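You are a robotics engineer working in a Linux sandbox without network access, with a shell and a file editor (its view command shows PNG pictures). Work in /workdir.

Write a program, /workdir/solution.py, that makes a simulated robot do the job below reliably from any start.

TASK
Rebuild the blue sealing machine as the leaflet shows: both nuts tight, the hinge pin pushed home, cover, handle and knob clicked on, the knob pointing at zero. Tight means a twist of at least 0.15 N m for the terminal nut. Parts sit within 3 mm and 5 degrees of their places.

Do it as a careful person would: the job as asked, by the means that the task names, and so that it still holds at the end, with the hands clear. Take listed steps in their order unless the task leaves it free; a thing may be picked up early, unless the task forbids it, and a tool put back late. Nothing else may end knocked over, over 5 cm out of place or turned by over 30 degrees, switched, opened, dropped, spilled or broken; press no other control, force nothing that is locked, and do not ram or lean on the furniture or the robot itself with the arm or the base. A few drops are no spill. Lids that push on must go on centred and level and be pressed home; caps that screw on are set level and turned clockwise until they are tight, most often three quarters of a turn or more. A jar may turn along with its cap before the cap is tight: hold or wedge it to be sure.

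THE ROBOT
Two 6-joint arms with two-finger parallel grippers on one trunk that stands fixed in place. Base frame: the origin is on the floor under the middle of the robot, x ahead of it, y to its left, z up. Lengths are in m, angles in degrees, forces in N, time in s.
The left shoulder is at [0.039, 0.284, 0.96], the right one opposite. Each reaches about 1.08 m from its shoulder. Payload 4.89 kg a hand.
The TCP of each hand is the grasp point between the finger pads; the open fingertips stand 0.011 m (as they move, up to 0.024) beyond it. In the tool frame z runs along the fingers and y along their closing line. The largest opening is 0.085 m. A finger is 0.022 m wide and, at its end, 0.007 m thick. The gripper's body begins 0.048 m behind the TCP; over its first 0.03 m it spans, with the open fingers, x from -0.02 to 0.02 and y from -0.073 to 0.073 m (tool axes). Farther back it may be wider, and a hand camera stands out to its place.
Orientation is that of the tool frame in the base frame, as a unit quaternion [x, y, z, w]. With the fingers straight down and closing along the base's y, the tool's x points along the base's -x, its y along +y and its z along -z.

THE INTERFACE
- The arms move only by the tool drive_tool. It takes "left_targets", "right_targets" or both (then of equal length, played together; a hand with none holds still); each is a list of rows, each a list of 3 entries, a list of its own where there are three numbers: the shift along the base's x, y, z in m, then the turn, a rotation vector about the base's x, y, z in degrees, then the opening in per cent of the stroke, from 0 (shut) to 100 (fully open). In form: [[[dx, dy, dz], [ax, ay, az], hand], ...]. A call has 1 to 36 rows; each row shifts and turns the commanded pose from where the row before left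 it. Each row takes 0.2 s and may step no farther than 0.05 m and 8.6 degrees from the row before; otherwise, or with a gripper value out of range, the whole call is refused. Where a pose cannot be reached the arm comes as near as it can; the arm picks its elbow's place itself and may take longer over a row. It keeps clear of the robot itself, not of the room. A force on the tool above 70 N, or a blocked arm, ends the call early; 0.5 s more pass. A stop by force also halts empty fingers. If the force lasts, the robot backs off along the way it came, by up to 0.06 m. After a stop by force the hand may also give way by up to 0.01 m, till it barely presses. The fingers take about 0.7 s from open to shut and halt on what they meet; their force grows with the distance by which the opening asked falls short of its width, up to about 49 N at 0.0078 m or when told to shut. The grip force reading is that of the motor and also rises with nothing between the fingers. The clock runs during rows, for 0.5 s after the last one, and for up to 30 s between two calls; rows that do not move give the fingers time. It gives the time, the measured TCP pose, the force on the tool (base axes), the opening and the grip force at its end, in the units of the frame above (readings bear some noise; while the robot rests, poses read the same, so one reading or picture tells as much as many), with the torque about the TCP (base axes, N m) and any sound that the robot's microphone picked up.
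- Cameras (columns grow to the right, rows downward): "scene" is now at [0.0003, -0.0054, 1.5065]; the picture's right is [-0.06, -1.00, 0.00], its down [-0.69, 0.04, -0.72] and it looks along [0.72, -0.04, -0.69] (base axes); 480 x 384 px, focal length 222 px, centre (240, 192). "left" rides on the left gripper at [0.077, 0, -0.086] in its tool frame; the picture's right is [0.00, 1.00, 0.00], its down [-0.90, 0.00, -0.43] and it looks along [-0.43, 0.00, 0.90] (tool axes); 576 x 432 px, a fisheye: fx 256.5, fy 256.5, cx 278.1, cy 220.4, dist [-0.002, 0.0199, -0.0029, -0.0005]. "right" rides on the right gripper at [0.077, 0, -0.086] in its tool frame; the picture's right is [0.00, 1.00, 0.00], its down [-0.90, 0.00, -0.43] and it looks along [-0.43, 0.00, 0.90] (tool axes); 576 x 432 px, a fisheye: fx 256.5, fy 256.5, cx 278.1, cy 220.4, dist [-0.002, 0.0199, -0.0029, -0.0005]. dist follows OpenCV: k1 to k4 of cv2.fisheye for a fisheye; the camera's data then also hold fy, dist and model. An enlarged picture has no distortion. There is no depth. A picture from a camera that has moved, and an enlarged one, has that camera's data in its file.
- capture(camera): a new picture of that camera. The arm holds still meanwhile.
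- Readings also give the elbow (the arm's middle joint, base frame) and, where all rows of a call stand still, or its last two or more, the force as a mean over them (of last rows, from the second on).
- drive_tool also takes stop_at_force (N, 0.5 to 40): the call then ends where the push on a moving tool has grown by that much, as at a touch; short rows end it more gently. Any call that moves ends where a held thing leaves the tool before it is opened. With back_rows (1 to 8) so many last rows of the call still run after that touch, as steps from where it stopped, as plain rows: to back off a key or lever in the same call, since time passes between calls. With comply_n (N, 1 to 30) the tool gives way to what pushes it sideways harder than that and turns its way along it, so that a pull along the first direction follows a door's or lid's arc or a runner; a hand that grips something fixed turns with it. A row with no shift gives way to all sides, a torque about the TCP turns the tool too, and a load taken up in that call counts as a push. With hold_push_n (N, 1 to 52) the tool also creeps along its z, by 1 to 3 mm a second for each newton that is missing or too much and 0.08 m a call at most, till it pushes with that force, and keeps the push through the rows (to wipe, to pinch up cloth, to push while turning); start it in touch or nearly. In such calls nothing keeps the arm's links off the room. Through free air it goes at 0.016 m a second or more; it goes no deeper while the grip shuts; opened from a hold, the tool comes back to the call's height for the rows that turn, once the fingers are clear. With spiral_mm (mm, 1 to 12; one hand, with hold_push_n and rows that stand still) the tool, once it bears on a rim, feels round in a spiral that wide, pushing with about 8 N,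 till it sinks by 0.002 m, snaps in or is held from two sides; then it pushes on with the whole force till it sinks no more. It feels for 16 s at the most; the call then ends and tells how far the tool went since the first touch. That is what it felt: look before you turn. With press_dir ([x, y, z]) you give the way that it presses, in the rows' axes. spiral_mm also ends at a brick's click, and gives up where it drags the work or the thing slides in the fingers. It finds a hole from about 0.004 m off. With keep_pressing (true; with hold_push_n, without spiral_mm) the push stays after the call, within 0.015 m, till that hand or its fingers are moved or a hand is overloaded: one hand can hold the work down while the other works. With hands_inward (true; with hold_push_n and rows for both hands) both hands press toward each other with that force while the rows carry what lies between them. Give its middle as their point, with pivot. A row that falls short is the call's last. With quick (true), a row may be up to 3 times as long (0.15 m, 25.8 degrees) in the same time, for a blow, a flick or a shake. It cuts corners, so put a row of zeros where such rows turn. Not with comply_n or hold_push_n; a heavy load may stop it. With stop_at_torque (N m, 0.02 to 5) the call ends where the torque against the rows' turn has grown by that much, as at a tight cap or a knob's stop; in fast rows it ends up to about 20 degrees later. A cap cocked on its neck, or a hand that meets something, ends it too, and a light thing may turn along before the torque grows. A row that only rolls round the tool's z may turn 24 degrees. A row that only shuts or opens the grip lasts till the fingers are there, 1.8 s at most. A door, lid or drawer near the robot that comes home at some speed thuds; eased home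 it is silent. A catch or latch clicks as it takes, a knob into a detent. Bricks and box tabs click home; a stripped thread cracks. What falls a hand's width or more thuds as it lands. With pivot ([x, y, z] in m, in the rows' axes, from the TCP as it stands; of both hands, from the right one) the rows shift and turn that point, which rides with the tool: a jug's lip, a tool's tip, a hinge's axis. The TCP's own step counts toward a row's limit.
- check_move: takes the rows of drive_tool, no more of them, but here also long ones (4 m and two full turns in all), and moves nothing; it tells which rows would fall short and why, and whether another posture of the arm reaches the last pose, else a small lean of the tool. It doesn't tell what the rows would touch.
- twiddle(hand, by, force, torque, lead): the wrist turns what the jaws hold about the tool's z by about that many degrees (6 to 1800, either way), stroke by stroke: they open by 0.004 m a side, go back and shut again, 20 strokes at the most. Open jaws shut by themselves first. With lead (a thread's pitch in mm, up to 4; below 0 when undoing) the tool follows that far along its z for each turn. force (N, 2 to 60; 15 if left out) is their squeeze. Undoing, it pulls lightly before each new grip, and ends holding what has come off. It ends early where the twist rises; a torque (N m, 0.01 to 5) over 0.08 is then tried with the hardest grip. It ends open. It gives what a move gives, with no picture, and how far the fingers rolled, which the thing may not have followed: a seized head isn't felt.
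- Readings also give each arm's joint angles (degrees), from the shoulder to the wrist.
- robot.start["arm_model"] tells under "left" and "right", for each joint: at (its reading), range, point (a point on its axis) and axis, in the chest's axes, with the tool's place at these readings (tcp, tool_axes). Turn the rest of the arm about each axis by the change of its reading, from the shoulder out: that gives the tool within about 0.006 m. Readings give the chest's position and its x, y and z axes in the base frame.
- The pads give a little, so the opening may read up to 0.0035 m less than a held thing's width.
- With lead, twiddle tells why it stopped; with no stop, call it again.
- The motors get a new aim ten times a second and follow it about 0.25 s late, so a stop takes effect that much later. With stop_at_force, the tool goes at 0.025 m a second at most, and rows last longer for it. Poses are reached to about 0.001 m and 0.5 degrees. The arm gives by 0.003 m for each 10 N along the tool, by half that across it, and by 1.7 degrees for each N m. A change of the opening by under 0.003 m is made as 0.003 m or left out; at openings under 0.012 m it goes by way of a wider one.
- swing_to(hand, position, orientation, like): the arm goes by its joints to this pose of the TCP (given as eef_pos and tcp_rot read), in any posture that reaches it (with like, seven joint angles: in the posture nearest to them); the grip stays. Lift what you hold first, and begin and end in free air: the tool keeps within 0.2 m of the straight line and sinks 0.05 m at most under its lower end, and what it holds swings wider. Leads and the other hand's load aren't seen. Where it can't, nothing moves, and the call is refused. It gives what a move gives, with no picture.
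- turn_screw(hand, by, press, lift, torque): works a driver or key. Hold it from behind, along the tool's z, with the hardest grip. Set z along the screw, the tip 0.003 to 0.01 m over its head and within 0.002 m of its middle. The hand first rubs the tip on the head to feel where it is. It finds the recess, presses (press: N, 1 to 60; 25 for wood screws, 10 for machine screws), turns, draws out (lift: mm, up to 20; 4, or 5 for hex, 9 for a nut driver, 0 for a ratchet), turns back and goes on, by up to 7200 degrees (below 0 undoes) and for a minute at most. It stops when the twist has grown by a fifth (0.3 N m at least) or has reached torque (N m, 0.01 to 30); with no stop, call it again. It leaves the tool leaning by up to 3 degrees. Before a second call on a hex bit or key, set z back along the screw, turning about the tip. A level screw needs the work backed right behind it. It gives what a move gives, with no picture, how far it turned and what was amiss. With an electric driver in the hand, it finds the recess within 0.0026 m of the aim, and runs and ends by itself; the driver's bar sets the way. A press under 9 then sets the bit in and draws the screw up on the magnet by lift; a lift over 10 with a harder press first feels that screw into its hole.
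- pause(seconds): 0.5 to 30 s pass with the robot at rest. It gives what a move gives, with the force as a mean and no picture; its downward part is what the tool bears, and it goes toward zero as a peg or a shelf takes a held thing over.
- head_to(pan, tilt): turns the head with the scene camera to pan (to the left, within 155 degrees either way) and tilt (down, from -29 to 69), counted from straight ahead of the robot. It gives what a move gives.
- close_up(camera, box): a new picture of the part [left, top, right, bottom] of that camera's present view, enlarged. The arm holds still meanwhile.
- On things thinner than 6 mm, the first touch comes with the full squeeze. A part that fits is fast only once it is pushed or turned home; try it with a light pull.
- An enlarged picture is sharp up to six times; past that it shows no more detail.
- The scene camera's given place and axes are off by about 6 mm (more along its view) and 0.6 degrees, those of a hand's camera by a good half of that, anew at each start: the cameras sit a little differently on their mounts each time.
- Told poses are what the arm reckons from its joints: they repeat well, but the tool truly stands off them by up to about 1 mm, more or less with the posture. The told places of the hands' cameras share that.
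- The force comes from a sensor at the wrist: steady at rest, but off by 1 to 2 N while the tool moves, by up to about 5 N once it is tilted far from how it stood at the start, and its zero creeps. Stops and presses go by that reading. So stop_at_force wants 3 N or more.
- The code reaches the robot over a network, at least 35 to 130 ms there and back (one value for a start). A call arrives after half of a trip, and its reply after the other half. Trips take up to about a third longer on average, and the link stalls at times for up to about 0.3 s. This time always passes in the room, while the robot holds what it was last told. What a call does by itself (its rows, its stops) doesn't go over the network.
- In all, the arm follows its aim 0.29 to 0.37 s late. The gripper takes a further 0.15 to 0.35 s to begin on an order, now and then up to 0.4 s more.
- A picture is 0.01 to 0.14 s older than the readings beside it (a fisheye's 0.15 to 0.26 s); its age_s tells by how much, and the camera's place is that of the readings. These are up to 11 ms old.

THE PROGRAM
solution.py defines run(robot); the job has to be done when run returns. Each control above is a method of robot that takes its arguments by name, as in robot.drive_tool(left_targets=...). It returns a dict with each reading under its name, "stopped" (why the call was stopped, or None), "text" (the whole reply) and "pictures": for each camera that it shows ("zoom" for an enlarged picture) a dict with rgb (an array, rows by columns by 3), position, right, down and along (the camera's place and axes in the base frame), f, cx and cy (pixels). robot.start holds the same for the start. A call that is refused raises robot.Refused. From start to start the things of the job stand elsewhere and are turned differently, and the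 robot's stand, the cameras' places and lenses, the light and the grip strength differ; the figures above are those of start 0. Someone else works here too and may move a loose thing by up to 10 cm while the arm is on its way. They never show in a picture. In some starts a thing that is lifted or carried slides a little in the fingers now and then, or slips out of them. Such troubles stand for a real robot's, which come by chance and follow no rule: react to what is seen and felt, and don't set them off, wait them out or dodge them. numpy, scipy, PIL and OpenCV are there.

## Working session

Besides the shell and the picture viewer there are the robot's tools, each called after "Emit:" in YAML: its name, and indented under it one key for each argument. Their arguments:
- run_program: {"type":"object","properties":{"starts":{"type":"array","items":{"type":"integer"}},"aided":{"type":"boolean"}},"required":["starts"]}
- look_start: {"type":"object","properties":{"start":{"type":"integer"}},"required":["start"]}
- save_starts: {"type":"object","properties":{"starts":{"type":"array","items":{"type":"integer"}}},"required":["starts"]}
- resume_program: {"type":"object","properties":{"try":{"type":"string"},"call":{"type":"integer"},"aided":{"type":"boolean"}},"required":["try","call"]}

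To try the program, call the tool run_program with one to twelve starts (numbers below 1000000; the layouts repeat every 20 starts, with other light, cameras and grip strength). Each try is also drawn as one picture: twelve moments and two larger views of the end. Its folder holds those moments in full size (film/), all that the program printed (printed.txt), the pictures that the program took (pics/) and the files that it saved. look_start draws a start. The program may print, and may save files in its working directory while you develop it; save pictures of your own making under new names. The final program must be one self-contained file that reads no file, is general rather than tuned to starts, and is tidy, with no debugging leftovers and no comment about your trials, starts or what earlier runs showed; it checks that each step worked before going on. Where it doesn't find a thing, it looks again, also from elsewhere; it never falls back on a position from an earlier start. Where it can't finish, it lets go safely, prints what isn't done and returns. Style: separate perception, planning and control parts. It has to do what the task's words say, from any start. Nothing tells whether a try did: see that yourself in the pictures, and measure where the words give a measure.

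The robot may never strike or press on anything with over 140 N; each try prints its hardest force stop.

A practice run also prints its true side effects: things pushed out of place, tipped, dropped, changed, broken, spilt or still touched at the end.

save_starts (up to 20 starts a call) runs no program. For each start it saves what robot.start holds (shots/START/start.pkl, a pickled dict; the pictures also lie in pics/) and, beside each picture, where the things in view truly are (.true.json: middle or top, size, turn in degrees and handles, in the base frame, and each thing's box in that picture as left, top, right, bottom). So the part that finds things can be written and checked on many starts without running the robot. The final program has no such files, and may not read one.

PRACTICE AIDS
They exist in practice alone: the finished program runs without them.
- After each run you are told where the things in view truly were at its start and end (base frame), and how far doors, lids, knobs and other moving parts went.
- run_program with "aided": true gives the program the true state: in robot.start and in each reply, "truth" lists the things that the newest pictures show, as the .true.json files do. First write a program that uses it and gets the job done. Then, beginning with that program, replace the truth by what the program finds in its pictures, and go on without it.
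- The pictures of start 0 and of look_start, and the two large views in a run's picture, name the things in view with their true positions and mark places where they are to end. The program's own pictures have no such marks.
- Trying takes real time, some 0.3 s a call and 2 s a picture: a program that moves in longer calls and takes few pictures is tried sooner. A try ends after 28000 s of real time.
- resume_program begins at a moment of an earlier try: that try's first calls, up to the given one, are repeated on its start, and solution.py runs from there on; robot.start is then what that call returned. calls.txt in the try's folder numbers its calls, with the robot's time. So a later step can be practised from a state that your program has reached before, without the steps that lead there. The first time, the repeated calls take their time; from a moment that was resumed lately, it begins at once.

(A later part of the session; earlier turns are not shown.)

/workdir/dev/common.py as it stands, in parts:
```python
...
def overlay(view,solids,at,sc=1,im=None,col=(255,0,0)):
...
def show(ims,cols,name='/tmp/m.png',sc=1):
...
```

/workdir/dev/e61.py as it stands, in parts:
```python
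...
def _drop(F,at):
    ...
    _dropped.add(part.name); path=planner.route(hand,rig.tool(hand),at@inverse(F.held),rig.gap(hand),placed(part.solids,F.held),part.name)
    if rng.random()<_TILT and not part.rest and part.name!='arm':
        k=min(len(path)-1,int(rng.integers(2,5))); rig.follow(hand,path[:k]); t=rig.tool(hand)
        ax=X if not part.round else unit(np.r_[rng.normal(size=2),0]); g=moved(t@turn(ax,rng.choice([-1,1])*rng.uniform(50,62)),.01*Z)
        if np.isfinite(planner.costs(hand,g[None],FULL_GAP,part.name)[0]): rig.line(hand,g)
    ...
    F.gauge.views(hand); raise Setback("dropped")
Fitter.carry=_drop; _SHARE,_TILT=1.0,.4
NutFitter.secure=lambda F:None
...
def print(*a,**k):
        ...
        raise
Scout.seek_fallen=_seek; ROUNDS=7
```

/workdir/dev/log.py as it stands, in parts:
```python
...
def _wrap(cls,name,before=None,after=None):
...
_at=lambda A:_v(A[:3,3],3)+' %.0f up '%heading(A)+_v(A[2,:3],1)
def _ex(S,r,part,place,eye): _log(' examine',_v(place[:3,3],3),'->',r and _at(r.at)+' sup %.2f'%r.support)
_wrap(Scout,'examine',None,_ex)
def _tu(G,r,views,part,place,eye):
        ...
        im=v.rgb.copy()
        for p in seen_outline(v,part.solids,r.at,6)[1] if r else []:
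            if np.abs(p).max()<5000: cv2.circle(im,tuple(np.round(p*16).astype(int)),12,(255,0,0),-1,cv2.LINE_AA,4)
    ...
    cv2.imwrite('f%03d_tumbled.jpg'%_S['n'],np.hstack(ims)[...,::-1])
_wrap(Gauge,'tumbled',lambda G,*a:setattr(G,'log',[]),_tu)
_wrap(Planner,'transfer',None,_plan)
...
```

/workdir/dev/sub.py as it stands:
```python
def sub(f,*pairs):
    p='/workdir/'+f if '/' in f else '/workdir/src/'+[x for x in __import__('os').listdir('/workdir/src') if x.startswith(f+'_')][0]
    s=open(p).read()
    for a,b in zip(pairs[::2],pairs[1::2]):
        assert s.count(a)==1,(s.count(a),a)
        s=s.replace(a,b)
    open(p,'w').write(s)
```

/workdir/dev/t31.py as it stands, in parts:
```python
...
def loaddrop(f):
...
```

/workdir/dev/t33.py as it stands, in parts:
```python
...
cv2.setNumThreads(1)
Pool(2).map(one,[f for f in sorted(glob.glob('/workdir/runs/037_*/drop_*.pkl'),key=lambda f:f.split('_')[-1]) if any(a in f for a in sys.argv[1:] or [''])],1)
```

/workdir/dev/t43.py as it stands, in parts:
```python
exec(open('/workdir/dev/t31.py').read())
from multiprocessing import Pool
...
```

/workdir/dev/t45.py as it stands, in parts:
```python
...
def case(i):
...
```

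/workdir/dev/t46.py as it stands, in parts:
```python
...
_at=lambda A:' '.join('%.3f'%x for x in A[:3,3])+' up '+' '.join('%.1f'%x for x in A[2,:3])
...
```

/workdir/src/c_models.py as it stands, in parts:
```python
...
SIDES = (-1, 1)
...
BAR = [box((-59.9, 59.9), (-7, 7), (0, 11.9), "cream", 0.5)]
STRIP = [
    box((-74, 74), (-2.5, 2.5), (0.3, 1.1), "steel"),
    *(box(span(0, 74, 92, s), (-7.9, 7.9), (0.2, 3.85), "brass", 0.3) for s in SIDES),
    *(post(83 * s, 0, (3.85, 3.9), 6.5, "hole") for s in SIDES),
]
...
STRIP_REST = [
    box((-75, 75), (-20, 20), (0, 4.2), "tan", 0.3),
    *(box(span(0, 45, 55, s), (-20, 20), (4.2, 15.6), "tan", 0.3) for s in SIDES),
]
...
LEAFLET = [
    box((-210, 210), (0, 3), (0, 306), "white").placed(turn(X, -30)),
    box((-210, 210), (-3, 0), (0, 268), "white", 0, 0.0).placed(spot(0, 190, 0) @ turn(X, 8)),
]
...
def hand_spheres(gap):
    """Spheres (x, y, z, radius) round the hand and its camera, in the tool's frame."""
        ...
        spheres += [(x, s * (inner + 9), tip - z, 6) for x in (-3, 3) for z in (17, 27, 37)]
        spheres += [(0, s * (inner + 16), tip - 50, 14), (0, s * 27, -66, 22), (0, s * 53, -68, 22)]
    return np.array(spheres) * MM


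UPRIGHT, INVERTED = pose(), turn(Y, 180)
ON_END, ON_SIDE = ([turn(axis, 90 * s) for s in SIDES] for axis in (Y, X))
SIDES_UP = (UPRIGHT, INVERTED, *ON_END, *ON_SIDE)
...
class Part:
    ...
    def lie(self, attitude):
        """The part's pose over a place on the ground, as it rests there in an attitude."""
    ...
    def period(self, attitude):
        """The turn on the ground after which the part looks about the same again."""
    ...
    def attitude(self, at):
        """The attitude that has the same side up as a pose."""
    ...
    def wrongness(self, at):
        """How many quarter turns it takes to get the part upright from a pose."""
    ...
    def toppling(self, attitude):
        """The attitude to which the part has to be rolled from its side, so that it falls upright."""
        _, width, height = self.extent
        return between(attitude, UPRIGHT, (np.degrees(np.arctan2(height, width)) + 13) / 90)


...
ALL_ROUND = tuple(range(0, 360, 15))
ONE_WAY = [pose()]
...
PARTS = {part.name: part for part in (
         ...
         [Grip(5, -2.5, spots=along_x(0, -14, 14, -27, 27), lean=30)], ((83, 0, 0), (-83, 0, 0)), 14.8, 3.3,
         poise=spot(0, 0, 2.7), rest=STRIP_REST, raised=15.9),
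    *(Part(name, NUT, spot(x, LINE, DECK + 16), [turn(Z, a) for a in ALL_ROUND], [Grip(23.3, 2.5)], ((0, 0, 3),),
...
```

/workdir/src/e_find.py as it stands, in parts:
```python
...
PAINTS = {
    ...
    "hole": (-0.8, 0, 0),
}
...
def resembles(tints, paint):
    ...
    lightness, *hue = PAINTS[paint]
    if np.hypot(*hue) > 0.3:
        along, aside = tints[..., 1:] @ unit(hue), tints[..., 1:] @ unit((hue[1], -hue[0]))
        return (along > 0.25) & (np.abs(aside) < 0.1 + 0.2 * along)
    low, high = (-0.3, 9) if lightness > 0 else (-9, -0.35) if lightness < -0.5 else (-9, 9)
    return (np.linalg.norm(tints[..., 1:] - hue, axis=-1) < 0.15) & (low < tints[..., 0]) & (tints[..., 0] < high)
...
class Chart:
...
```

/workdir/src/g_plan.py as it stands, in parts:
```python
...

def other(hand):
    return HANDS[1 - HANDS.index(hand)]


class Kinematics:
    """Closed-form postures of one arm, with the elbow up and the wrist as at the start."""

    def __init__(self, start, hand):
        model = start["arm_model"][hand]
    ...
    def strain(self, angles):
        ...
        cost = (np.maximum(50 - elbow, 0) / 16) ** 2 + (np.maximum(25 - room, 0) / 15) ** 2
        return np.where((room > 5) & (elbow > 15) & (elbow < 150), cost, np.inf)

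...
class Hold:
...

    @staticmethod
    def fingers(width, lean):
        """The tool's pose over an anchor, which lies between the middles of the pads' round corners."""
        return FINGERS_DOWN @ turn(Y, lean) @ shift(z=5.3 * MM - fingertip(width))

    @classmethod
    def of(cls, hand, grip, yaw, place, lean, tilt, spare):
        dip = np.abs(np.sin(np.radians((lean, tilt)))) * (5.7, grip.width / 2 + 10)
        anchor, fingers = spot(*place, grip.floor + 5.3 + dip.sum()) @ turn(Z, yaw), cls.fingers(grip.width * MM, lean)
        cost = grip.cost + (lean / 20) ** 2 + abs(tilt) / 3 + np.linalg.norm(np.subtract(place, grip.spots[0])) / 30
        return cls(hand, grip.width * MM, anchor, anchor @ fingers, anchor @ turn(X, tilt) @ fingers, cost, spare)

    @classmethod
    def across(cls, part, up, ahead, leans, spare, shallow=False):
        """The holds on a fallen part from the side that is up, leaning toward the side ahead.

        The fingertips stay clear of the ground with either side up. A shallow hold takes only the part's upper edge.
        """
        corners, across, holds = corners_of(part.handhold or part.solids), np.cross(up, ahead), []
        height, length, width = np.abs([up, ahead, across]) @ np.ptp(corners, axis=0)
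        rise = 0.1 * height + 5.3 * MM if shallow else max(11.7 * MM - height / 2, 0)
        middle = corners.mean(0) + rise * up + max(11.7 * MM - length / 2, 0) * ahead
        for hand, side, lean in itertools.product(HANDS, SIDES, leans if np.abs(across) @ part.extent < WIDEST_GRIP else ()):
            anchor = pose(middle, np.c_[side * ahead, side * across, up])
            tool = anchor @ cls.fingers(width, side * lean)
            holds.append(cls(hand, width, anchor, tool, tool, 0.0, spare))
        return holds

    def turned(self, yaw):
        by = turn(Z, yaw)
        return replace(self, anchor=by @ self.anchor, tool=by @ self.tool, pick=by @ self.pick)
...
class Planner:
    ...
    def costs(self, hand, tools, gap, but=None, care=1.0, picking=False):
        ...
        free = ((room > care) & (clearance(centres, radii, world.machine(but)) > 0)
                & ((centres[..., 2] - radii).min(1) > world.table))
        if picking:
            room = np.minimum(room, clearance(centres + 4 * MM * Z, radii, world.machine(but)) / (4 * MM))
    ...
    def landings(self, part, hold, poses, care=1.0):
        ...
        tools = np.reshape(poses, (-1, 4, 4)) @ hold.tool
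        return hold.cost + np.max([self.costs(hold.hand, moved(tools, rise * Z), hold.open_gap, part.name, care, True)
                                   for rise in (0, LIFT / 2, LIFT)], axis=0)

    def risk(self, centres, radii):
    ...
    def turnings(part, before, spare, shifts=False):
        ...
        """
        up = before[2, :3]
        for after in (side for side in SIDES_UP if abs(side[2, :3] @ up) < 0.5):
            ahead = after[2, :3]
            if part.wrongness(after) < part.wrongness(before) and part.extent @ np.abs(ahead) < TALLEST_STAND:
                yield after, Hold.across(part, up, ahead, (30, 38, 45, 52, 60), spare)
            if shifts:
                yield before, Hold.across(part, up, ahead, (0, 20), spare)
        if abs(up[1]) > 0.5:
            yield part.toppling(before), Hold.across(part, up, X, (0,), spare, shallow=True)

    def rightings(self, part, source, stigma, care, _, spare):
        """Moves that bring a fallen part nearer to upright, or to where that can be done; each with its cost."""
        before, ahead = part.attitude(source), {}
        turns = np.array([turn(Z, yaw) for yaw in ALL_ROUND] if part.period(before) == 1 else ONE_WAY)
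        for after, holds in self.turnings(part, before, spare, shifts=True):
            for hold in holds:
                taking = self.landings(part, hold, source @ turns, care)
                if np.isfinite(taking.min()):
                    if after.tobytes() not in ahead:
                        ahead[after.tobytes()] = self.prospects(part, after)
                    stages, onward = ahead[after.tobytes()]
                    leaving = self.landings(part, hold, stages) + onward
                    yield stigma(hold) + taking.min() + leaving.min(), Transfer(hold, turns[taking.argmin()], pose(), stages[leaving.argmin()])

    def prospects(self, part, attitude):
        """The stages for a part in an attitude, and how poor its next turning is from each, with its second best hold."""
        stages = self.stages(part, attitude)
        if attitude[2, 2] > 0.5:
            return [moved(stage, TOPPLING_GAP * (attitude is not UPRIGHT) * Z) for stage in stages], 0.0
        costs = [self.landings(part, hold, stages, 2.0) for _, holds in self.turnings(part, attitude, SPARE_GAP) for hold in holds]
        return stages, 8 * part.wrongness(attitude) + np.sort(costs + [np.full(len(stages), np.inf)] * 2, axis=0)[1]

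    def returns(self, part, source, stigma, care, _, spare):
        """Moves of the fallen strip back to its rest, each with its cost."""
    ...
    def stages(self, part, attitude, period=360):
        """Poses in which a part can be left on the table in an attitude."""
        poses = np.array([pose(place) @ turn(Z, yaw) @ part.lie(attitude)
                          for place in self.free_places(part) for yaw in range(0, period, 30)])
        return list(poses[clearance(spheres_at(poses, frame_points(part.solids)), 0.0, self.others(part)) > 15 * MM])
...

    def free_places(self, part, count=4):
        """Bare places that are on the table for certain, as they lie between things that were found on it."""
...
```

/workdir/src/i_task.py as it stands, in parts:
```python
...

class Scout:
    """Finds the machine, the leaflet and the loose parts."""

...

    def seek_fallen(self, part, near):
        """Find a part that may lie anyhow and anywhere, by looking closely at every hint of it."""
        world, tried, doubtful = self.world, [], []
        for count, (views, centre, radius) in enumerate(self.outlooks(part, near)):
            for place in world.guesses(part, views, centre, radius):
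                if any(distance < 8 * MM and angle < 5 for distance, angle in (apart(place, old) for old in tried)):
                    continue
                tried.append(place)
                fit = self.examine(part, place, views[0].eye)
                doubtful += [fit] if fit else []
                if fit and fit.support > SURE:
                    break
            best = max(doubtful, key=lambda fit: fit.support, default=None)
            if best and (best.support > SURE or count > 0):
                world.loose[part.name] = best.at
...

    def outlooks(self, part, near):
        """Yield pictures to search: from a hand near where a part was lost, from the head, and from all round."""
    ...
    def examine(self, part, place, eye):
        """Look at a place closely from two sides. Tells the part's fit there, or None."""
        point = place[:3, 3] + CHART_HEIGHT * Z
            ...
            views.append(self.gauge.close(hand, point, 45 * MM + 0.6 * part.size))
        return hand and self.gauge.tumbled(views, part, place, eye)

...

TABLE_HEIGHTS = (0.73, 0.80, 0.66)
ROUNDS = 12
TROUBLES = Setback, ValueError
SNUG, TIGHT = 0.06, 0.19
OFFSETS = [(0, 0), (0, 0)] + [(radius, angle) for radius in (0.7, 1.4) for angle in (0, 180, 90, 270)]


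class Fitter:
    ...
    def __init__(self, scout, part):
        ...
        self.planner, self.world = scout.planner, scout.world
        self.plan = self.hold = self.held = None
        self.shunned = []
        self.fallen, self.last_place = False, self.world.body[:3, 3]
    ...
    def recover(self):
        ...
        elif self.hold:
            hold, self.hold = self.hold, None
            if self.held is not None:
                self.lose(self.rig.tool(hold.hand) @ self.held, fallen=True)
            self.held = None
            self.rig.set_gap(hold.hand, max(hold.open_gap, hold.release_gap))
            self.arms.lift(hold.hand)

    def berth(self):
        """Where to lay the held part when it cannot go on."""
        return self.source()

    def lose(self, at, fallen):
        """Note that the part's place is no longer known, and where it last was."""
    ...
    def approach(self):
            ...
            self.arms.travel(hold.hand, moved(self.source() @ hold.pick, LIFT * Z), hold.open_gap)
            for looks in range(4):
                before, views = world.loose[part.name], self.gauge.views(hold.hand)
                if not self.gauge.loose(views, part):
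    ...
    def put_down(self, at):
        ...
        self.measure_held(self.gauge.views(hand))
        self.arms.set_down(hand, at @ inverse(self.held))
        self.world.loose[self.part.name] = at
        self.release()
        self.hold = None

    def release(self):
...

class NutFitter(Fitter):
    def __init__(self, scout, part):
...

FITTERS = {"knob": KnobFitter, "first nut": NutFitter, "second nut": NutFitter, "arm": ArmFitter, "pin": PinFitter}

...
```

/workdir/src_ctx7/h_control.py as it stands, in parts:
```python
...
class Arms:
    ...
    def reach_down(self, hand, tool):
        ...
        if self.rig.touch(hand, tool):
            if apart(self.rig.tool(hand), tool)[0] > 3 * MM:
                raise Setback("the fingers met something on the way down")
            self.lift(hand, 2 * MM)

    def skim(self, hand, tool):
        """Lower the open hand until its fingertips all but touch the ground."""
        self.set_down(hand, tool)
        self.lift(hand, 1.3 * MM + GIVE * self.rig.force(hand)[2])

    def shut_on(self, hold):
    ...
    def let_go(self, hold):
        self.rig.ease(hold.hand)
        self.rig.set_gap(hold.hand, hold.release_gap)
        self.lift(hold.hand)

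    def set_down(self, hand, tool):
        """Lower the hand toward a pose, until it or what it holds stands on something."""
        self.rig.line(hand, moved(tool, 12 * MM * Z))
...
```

```bash
cd /workdir && python3 - <<'E'
exec(open('/workdir/dev/sub.py').read())
def between(f,a,b,new):
    s=open(f).read(); i=s.index(a); j=s.index(b,i); open(f,'w').write(s[:i]+new+s[j:])
sub('c','(0, s * 53, -68, 22)]','(0, s * (41 + 0.28 * inner), -68, 22)]')
sub('g','''def other(hand):
    return HANDS[1 - HANDS.index(hand)]
''','''def other(hand):
    return HANDS[1 - HANDS.index(hand)]


def rolled(tool):
    """Whether one finger lies under the other, so that the hand has to draw back before it rises."""
    return abs(tool[2, 1]) > 0.4
''','''        return np.where((room > 5) & (elbow > 15) & (elbow < 150), cost, np.inf)''',
'''        return np.where((room > 5) & (elbow > 15) & (elbow < 150) & (np.abs(angles[:, 4] - 90) < 62), cost, np.inf)''',
'''                & ((centres[..., 2] - radii).min(1) > world.table))
''','''                & ((centres[..., 2] - radii).min(1) > world.table) & (links[good, :, 2].min(1) > world.table + 0.075))
''','''        return hold.cost + np.max([self.costs(hold.hand, moved(tools, rise * Z), hold.open_gap, part.name, care, True)
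                                   for rise in (0, LIFT / 2, LIFT)], axis=0)
''','''        stations = [moved(tools, rise * Z) for rise in (0, LIFT / 2, LIFT)]
        stations += [tools @ shift(z=-LIFT)] if rolled(tools[0]) else []
        return hold.cost + np.max([self.costs(hold.hand, at, hold.open_gap, part.name, care, True) for at in stations], axis=0)
''')
between('src/g_plan.py','''    def rightings(''','''    def returns(''','''    def rightings(self, part, source, stigma, care, _, spare):
        """Moves that bring a fallen part nearer to upright, or to where that can be done; each with its cost."""
        before = part.attitude(source)
        turns = np.array([turn(Z, yaw) for yaw in ALL_ROUND] if part.period(before) == 1 else ONE_WAY)
        for after, holds in self.turnings(part, before, spare, shifts=True):
            stages = holds and self.stages(part, after)
            onward = self.prospects(part, after, stages) if stages else None
            for hold in holds if stages else ():
                taking, leaving = self.landings(part, hold, source @ turns, care), self.landings(part, hold, stages) + onward
                yield (stigma(hold) + taking.min() + leaving.min(),
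                       Transfer(hold, turns[taking.argmin()], pose(), stages[leaving.argmin()]))

    def prospects(self, part, attitude, stages):
        """How poor the next turning of a part is from each stage. The second best hold counts, to leave a choice."""
        if not part.wrongness(attitude):
            return 0.0
        costs = [self.landings(part, hold, stages, 2.0)
                 for _, holds in self.turnings(part, attitude, SPARE_GAP) for hold in holds]
        return 8 * part.wrongness(attitude) + (np.sort(costs, axis=0)[1] if costs else np.inf)

''')
between('src/g_plan.py','''        up = before[2, :3]
''','''    def rightings(''','''        up = before[2, :3]
        sideways = [side for side in SIDES_UP[:4 if part.round else 6] if abs(side[2, :3] @ up) < 0.5]
        for after in sideways:
            if part.wrongness(after) < part.wrongness(before) and part.extent @ np.abs(after[2, :3]) < TALLEST_STAND:
                yield after, Hold.across(part, up, after[2, :3], (30, 38, 45, 52, 60), spare)
        if abs(up[1]) > 0.5:
            yield part.toppling(before), Hold.across(part, up, X, (0,), spare, shallow=True)
        if shifts:
            yield before, [hold for ahead in (X, Y, Z) if abs(ahead @ up) < 0.5
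                           for hold in Hold.across(part, up, ahead, (0, -20, 20), spare)]

''')
sub('g','''        """Poses in which a part can be left on the table in an attitude."""
        poses = np.array([pose(place) @ turn(Z, yaw) @ part.lie(attitude)
''','''        """Poses in which a part can be left on the table in an attitude, or just over it if it is to topple."""
        rise = 0 if attitude is part.attitude(attitude) else TOPPLING_GAP
        poses = np.array([pose(place + rise * Z) @ turn(Z, yaw) @ part.lie(attitude)
''')
sub('h','''    def skim(self, hand, tool):
        """Lower the open hand until its fingertips all but touch the ground."""
        self.set_down(hand, tool)
        self.lift(hand, 1.3 * MM + GIVE * self.rig.force(hand)[2])
''','''    def skim(self, hand, tool, height=1.3 * MM):
        """Feel for the ground near a pose, and stay so high above it."""
        self.set_down(hand, tool)
        self.lift(hand, height + GIVE * self.rig.force(hand)[2])
''','''        self.rig.set_gap(hold.hand, hold.release_gap)
        self.lift(hold.hand)
''','''        self.rig.set_gap(hold.hand, hold.release_gap)
        if rolled(self.rig.tool(hold.hand)):
            self.rig.follow(hold.hand, [self.rig.tool(hold.hand) @ shift(z=-LIFT * (k + 1) / 8) for k in range(8)])
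        self.lift(hold.hand)
''','''            if apart(self.rig.tool(hand), tool)[0] > 3 * MM:
                raise Setback("the fingers met''','''            if apart(self.rig.tool(hand), tool)[0] > 5 * MM:
                raise Setback("the fingers met''')
between('src/i_task.py','''    def seek_fallen(''','''    def outlooks(''','''    def seek_fallen(self, part, near):
        """Find a part that may lie anyhow and anywhere, by looking closely at every hint of it."""
        world, tried, best = self.world, [], (0.0, None)
        for count, (views, centre, radius) in enumerate(self.outlooks(part, near)):
            for place in world.guesses(part, views, centre, radius):
                if best[0] < CERTAIN and not any(np.less(apart(place, old), (8 * MM, 5)).all() for old in tried):
                    tried.append(place)
                    best = max(best, self.examine(part, place, views[0].eye), key=lambda find: find[0])
            if best[0] > (LIKELY if count else CERTAIN):
                world.loose[part.name] = best[1]
                return
        raise Setback("it is nowhere in sight")

''')
sub('i','''Tells the part's fit there, or None."""''','''Tells the merit and the pose of the part's fit there."""''',
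'''        return hand and self.gauge.tumbled(views, part, place, eye)''','''        return self.gauge.tumbled(views, part, place, eye) if hand else (0.0, None)''',
'''class Scout:
''','''TABLE_HEIGHTS = (0.73, 0.80, 0.66)
LIKELY, CERTAIN = 1.0, 1.27


class Scout:
''','''TABLE_HEIGHTS = (0.73, 0.80, 0.66)
ROUNDS''','''ROUNDS''',
'''        self.plan = self.hold = self.held = None
''','''        self.plan = self.hold = self.held = self.origin = None
''','''        return self.source()

    def lose''','''        return self.origin

    def lose''','''            for looks in range(4):
''','''            if part.wrongness(self.source()):
                self.hold = hold
                return
            for looks in range(4):
''','''        hold = self.hold
        (self.arms.skim if self.plan.flat else self.arms.reach_down)(hold.hand, self.source() @ hold.pick)
        self.arms.shut_on(hold)
        self.held = inverse(hold.tool)
        self.arms.take_up(hold.hand, placed(self.part.solids, self.held), self.part.name)
''','''        hold, self.origin = self.hold, self.source()
        self.lose(self.origin, fallen=False)
        (self.arms.skim if self.plan.flat else self.arms.reach_down)(hold.hand, self.origin @ hold.pick)
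        self.grip()
        self.held = inverse(hold.tool)
        self.arms.take_up(hold.hand, placed(self.part.solids, self.held), self.part.name)

    def grip(self):
        self.arms.shut_on(self.hold)
''','''        self.arms.set_down(hand, at @ inverse(self.held))
        self.world.loose[self.part.name] = at
        self.release()
        self.hold = None
''','''        tool = at @ inverse(self.held)
        if rolled(tool):
            self.arms.skim(hand, tool, 0.8 * TOPPLING_GAP)
        else:
            self.arms.set_down(hand, tool)
        self.world.loose[self.part.name] = at
        if rolled(tool) or (self.part.round and self.part.wrongness(at)):
            self.lose(at, fallen=True)
        self.release()
        self.hold = None
''','''class NutFitter(Fitter):''','''class BarFitter(Fitter):
    def grip(self):
        """Its faces look alike, so the width between the fingers tells which of them it lies on."""
        super().grip()
        if abs(self.rig.gap(self.hold.hand) - self.hold.width) > 1.2 * MM:
            middle = BAR[0].at
            rolls = [self.origin @ middle @ turn(X, 90 * side) @ inverse(middle) for side in SIDES]
            self.world.loose[self.part.name] = min(rolls, key=self.part.wrongness)
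            raise Setback("it lies on another face than it seemed to")


class NutFitter(Fitter):''','''FITTERS = {"knob": KnobFitter, "first nut": NutFitter, "second nut": NutFitter, "arm": ArmFitter, "pin": PinFitter}''',
'''FITTERS = {"knob": KnobFitter, "bar": BarFitter, "first nut": NutFitter, "second nut": NutFitter,
           "arm": ArmFitter, "pin": PinFitter}''')
sub('dev/log.py','''r and _at(r.at)+' sup %.2f'%r.support)''','''_at(r[1])+' sup %.2f'%r[0] if r[0]>.7 else None)''','''part.solids,r.at,6)[1] if r else []''','''part.solids,r[1],6)[1] if r[0] else []''',
'''_wrap(Gauge,'tumbled',lambda G,*a:setattr(G,'log',[]),_tu)''','''_wrap(Gauge,'tumbled',None,_tu)''')
E
sed -i 's/w\[-1\]\[2:\]))/w[-1]))/' sm; export OMP_NUM_THREADS=1 OPENBLAS_NUM_THREADS=1; timeout 570 python3 dev/t46.py 32 25 316 392 190 295 304 373 200 211 4 2>&1|tail -20; cat /tmp/t44.txt
```

```text
32 bar: [l 1s 0.625 -0.006 0.741 up 0.0 -0.6 0.8] [r 0s seat]
25 arm: [r 1s 0.624 0.102 0.739 up 0.0 -0.3 0.9] [r 0s seat]
316 arm: [r 1s 0.655 0.124 0.739 up 0.0 -0.3 0.9] [r 0s seat]
392 arm: [r 1s 0.513 -0.004 0.742 up 0.0 1.0 0.0] [l 1s 0.513 -0.004 0.742 up 0.0 1.0 0.0] [l 1s 0.513 -0.004 0.742 up 0.0 1.0 0.0] [l 1s 0.513 -0.004 0.742 up 0.0 1.0 0.0]
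190 knob: [l 4s 0.700 -0.054 0.742 up 1.0 0.0 0.0] [l 4s 0.741 0.224 0.730 up 0.0 0.0 1.0] [l 1s seat]
295 knob: [r 3s 0.698 0.059 0.741 up 1.0 0.0 0.0] [l 3s 0.690 0.059 0.729 up 0.0 0.0 1.0] [r 1s seat]
304 second nut: [l 3s 0.665 0.061 0.741 up 1.0 0.0 0.0] [l 3s 0.660 0.058 0.729 up 0.0 0.0 1.0] [r 1s seat]
373 first nut: [l 3s 0.585 0.145 0.741 up 1.0 0.0 0.0] [l 3s 0.578 0.145 0.729 up 0.0 0.0 1.0] [l 1s seat]
200 cover: [l 1s 0.634 0.142 0.746 up 0.0 -0.7 0.7] [r 0s seat]
4 first nut: [l 9s 0.634 0.099 0.741 up 1.0 0.0 0.0] [l 4s 0.628 0.096 0.730 up 0.0 0.0 1.0] [l 1s seat]
211 handle: [l 16s 0.664 -0.099 0.764 up -1.0 0.0 0.0] [r 3s 0.664 -0.107 0.730 up 0.0 0.0 1.0] [l 0s seat]
```

```bash
cd /workdir && python3 - <<'E'
exec(open('/workdir/dev/sub.py').read())
def between(f,a,b,new):
    s=open(f).read(); i=s.index(a); j=s.index(b,i); open(f,'w').write(s[:i]+new+s[j:])
between('src/g_plan.py','''    @staticmethod
    def turnings(''','''    def prospects(''','''    @staticmethod
    def turnings(part, before, spare):
        """Yield the attitudes nearer to upright that one grip can give a fallen part, each with its holds.

        It gets a quarter turn between the fingers, or is rolled so far that it topples.
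        """
        up = before[2, :3]
        for after in (UPRIGHT, *ON_END):
            if part.wrongness(after) == part.wrongness(before) - 1 and part.extent @ np.abs(after[2, :3]) < TALLEST_STAND:
                yield after, Hold.across(part, up, after[2, :3], (30, 38, 45, 52, 60), spare)
        if abs(up[1]) > 0.5:
            yield part.toppling(before), Hold.across(part, up, X, (0,), spare, shallow=True)

    def rightings(self, part, source, stigma, care, _, spare):
        """Moves that bring a fallen part nearer to upright or, failing that, to where that can be done; with their costs."""
        before = part.attitude(source)
        turns = np.array([turn(Z, yaw) for yaw in ALL_ROUND] if part.period(before) == 1 else ONE_WAY)
        moves = list(self.turnings(part, before, spare))
        if all(np.isinf(self.landings(part, hold, source @ turns, care)).all() for _, holds in moves for hold in holds):
            moves = [(before, [hold for ahead in (X, Y, Z) if abs(ahead @ before[2, :3]) < 0.5
                               for hold in Hold.across(part, before[2, :3], ahead, (0, -20, 20), spare)])]
        for after, holds in moves:
            stages = self.stages(part, after)
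            onward = stages and self.prospects(part, after, stages)
            for hold in holds if stages else ():
                taking, leaving = self.landings(part, hold, source @ turns, care), self.landings(part, hold, stages) + onward
                yield (stigma(hold) + taking.min() + leaving.min(),
                       Transfer(hold, turns[taking.argmin()], pose(), stages[leaving.argmin()]))

''')
sub('g','''for place in self.free_places(part) for''','''for place in self.free_places(part, 12 if rise else 4) for''','def free_places(self, part, count=4):','def free_places(self, part, count):')
E
export OMP_NUM_THREADS=1 OPENBLAS_NUM_THREADS=1; timeout 570 python3 dev/t46.py 32 25 392 190 304 211 4 2>&1|tail -20; sleep 420; cat /tmp/t44.txt
```

```text
32 bar: [l 0s 0.625 -0.006 0.741 up 0.0 -0.6 0.8] [r 0s seat]
25 arm: [r 0s 0.624 0.102 0.739 up 0.0 -0.3 0.9] [r 0s seat]
392 arm: NONE 1s
190 knob: NONE 5s
304 second nut: [l 2s 0.665 0.061 0.741 up 1.0 0.0 0.0] [l 1s 0.660 0.058 0.729 up 0.0 0.0 1.0] [r 1s seat]
211 handle: [l 5s 0.664 -0.099 0.764 up -1.0 0.0 0.0] [r 1s 0.664 -0.107 0.730 up 0.0 0.0 1.0] [l 0s seat]
4 first nut: [l 5s 0.634 0.099 0.741 up 1.0 0.0 0.0] [l 1s 0.628 0.096 0.730 up 0.0 0.0 1.0] [l 0s seat]
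```

```bash
cd /workdir && python3 - <<'E'
exec(open('/workdir/dev/sub.py').read())
sub('g','def across(cls, part, up, ahead, leans, spare, shallow=False):','def across(cls, part, up, ahead, lean, changes, spare, shallow=False):',
'''leaning toward the side ahead.
''','''leaning toward the side ahead, give or take the changes.
''',
'for hand, side, lean in itertools.product(HANDS, SIDES, leans if','for hand, side, change in itertools.product(HANDS, SIDES, changes if','cls.fingers(width, side * lean)','cls.fingers(width, side * lean + change)',
'(30, 38, 45, 52, 60), spare','45, (0, 7, 15), spare','X, (0,), spare','X, 0, (0,), spare','ahead, (0, -20, 20), spare','ahead, 0, (0, -20, 20), spare')
E
cat > /tmp/a.py <<'E'
exec(open('/workdir/dev/t45.py').read())
for i in (392,):
    P,W,part=case(i); before=part.attitude(W.loose['arm'])
    for after,holds in P.turnings(part,before,SPARE_GAP):
        if not holds: continue
        st=np.array(P.stages(part,after)); print(i,len(st),after[2,:3])
        for h in holds:
            t=st@h.tool; a,l=P.arms[h.hand].solve(t); sp=hand_spheres(h.open_gap); c=spheres_at(t,sp); low=(c[0,:,2]-sp[:,3]-W.table)*1000; ok=np.isfinite(P.arms[h.hand].strain(a))
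            ok2=(clearance(c,sp[:,3],W.machine()+W.lying('arm')+P.surroundings(h.hand))>.004)&ok
            print('  ',h.hand,'take',P.landings(part,h,W.loose['arm']),'reach',ok.sum(),'free',ok2.sum(),'low %.1f'%low.min(),'links',(l[ok2][...,2].min(1)-W.table).max(initial=0),np.isfinite(P.landings(part,h,st)).sum())
E
export OMP_NUM_THREADS=1 OPENBLAS_NUM_THREADS=1; python3 /tmp/a.py 2>&1|tail -16;  python3 dev/t46.py 190 373 2>&1|tail -20; cat /tmp/t44.txt
```

```text
392 12 [0.    0.334 0.943]
   left take [inf] reach 6 free 5 low 1.8 links 0.03496859314198475 0
   left take [inf] reach 6 free 5 low 1.8 links 0.03496859314198475 0
   right take [0.] reach 9 free 3 low 1.8 links 0.03843427071785921 0
   right take [0.] reach 9 free 3 low 1.8 links 0.03843427071785921 0
373 first nut: [l 2s 0.585 0.145 0.741 up 1.0 0.0 0.0] [l 1s 0.578 0.145 0.729 up 0.0 0.0 1.0] [l 1s seat]
190 knob: [l 2s 0.700 -0.068 0.742 up 1.0 0.0 0.0] [l 1s 0.696 -0.001 0.730 up 0.0 0.0 1.0] [l 0s seat]
```

```bash
cd /workdir && python3 - <<'E'
exec(open('/workdir/dev/sub.py').read())
sub('dev/e61.py','''    if rng.random()<_TILT and not part.rest and part.name!='arm':
        k=min(len(path)-1,int(rng.integers(2,5))); rig.follow(hand,path[:k]); t=rig.tool(hand)
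''','''    if rng.random()<_TILT:
        t=rig.tool(hand); big=rng.random()<.6 and not part.rest
''','rng.uniform(50,62)),.01*Z)','(rng.uniform(48,58) if big and part.name!="arm" else rng.uniform(5,25))),np.r_[rng.uniform(-.02,.02,2)*bool(part.rest),.005])','_SHARE,_TILT=1.0,.4','_SHARE,_TILT=1.0,.75','ROUNDS=7','ROUNDS=9')
E
sleep 400; cat /tmp/t44.txt
```

```text
366str:1.01 223str:1.02 225str:1.05 203pin:1.05 302str:1.14 341kno:1.29 155str:1.35 167arm:1.39 202pin:1.43 210pin:1.44 367str:1.44 229str:1.46 169pin:1.46 149kno:1.48
171pin:1.27 37bar:1.21 35bar:1.05 151kno:1.01 17nut:1.01 226str:0.96 362bar:0.95 224str:0.93 2str:0.93 344kno:0.90 86nut:0.87 377nut:0.87 375nut:0.84 328str:0.82
```

```bash
cd /workdir && cat > dev/t47.py <<'E'
exec(open('/workdir/dev/t31.py').read())
from multiprocessing import Pool
def one(f):
    d=loaddrop(f); t=d['truth']
    if not d['views']: return ''
    W=d['world']; part=PARTS[d['name']]; C=np.array(t['centre']); v=d['views']; s=f.split('start')[1][:-4].replace('/drop_','')[:9]+'t%d:'%t['tilt']
    for vs,c,r in ((v[:1],C+[.01,-.01,0],.13+part.size),):
        g=W.guesses(part,vs,c,r); ray=unit(C-vs[0].eye); off=[1000*np.linalg.norm(np.cross(at[:3,3]+.008*Z-C,ray)) for at in g]
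        s+=''.join('Y' if o<20 else '.' for o in off)+'|'
    return s
cv2.setNumThreads(1)
print(' '.join(Pool(2).map(one,sorted(glob.glob('/workdir/runs/037_*/drop_*.pkl'),key=lambda f:f.split('_')[-1]),1)))
E
export OMP_NUM_THREADS=1 OPENBLAS_NUM_THREADS=1; time python3 dev/t47.py 2>&1|tail
```

```text
16armt0:Y.| 19armt149:Y.|     5armt90:Y|  16bart180:Y.| 19bart0:Y|  9bart0:Y.| 17bart90:Y.Y|  15bart0:Y.| 16covert0:Y.| 19covert90:Y|     5covert0:Y..|  5handlet0:Y..| 16knobt180:Y...| 19knobt180:Y.| 10knobt0:Y| 9knobt101:Y.| 17knobt180:Y...| 18knobt180:Y| 5knobt90:Y| 15knobt90:Y| 16first_nt90:Y| 16second_t180:Y..| 19first_nt0:Y...| 19second_t180:YY..|      18first_nt180:Y..| 18second_t180:Y.| 5first_nut90:Y...| 5second_nt20:Y...| 15first_nt0:Y| 15second_t180:Y...| 16pint8:Y.| 19pint171:.Y..|   17pint27:Y.|  5pint12:Y.|  16stript0:Y...| 19stript0:Y...|  9stript6:...| 17stript0:..| 18stript90:| 5stript90:.|
real	1m45.452s
user	3m23.351s
sys	0m1.175s
```

```bash
cd /workdir && cat > /tmp/a.py <<'E'
exec(open('/workdir/dev/t31.py').read())
ims=[]
for s in (9,17,18,5):
    d=loaddrop(glob.glob('/workdir/runs/037_start%d/drop_strip*.pkl'%s)[0]); W=d['world']; part=PARTS['strip']; C=np.array(d['truth']['centre']); v=d['views'][0]; im=v.rgb.copy()
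    for at in W.guesses(part,[v],C,.22): overlay(v,part.solids,at,im=im)
    p=v.project(C).astype(int); cv2.circle(im,tuple(p),3,(0,255,0),1); ims.append(cv2.resize(im[max(p[1]-130,0):,max(p[0]-130,0):][:260,:260],(450,450))); print(C)
show(ims,4)
E
export OMP_NUM_THREADS=1 OPENBLAS_NUM_THREADS=1; python3 /tmp/a.py 2>&1|tail
```

```text
[ 0.708 -0.066  0.742]
[0.757 0.11  0.732]
[0.695 0.015 0.765]
[ 0.733 -0.003  0.738]
```

View /tmp/m.png

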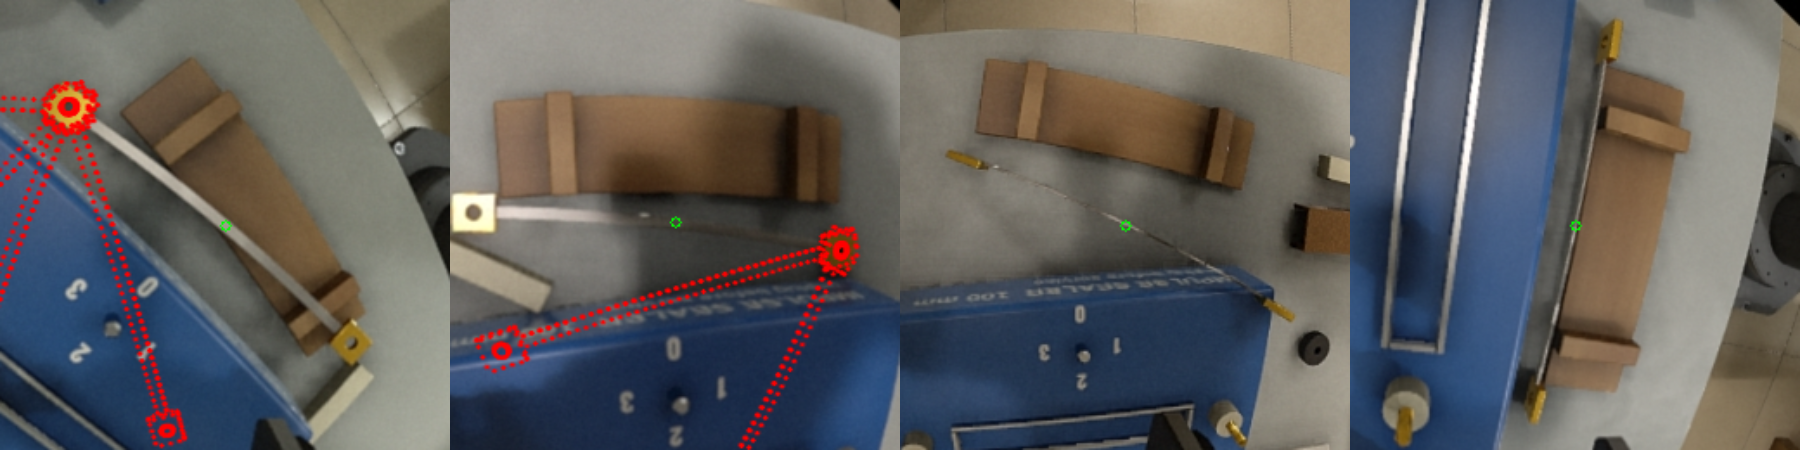

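```bash
cd /workdir && python3 - <<'E'
exec(open('/workdir/dev/sub.py').read())
sub('e','''    if np.hypot(*hue) > 0.3:
        along, aside = tints[..., 1:] @ unit(hue), tints[..., 1:] @ unit((hue[1], -hue[0]))
        return (along > 0.25) & (np.abs(aside) < 0.1 + 0.2 * along)
''','''    if paint in VIVID:
        alongs, aside = tints[..., 1:] @ unit([PAINTS[name][1:] for name in VIVID]).T, tints[..., 1:] @ unit((hue[1], -hue[0]))
        along = alongs.max(-1)
        return (alongs.argmax(-1) == VIVID.index(paint)) & (along > 0.25) & (np.abs(aside) < 0.1 + 0.2 * along)
''','''GREY = ''','''VIVID = ("blue", "tan", "red", "brass")
GREY = ''')
sub('c','''rest=STRIP_REST, raised=15.9),''','''rest=STRIP_REST, raised=15.9, attitudes=(UPRIGHT, ON_SIDE[0]), handhold=STRIP[1:2]),''',
'''(np.degrees(np.arctan2(height, width)) + 13) / 90)''','''max(np.degrees(np.arctan2(height, width)) + 13, 48) / 90)''')
E
sed -i "s#glob.glob('/workdir/runs/037_\*/drop_\*.pkl')#glob.glob('/workdir/runs/037_*/drop_%s*.pkl'%sys.argv[1])#" dev/t47.py; export OMP_NUM_THREADS=1 OPENBLAS_NUM_THREADS=1; python3 dev/t47.py strip 2>&1|tail; python3 dev/t47.py cover 2>&1|tail
```

```text
16stript0:Y...| 19stript0:Y...|  9stript6:....| 17stript0:.| 18stript90:.| 5stript90:Y..|
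16covert0:Y.| 19covert90:Y|     5covert0:Y..| 
```

```bash
cd /workdir && cat > /tmp/a.py <<'E'
exec(open('/workdir/dev/t31.py').read())
ims=[]
for s in (9,17,18):
    d=loaddrop(glob.glob('/workdir/runs/037_start%d/drop_strip*.pkl'%s)[0]); W=d['world']; part=PARTS['strip']; C=np.array(d['truth']['centre']); v=d['views'][0]
    ch=Chart([v.behind(v.blinds+placed(LEAFLET,W.leaflet))],np.r_[C[:2],W.table],.22); t=ch.unexplained(part.solids,W.machine()+W.lying())*~ch.covered(W.machine(),1,0)[...,None]
    ims.append(cv2.resize(np.clip(128+t*100,0,255).astype(np.uint8),(450,450),interpolation=0))
    print([(round(m,2),round(su,2),int(1000*np.linalg.norm(at[:2,3]-C[:2]))) for m,su,at in ch.finds(t,placed(part.solids,part.lie(UPRIGHT)),180,8)], list(W.loose))
show(ims,3)
E
export OMP_NUM_THREADS=1 OPENBLAS_NUM_THREADS=1; python3 /tmp/a.py 2>&1|tail | sed 's/np.float..//g' | cut -c1-260
```

```text
[((0.65), (0.33), 161), ((0.54), (0.38), 62), ((0.79), (0.39), 145), ((0.68), (0.32), 31), ((0.71), (0.42), 165), ((0.66), (0.36), 165), ((0.62), (0.31), 102), ((0.49), (0.25), 43)] ['arm', 'cover', 'handle', 'pin', 'first nut', 'second nut', 'knob', 'bar']
[((0.57), (0.35), 129), ((0.36), (0.26), 167), ((0.5), (0.34), 100), ((0.57), (0.45), 112), ((-0.17), (0.43), 39), ((0.36), (0.29), 58), ((0.45), (0.38), 89), ((0.45), (0.33), 165)] ['arm', 'cover', 'handle', 'pin', 'first nut', 'second nut', 'knob', 'bar']
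[((0.21), (0.17), 148), ((0.31), (0.35), 201), ((0.35), (0.36), 128), ((0.27), (0.25), 151), ((0.36), (0.32), 38), ((0.28), (0.4), 202), ((0.35), (0.33), 102), ((0.32), (0.3), 105)] ['arm', 'cover', 'handle', 'pin', 'first nut', 'second nut', 'knob']
```

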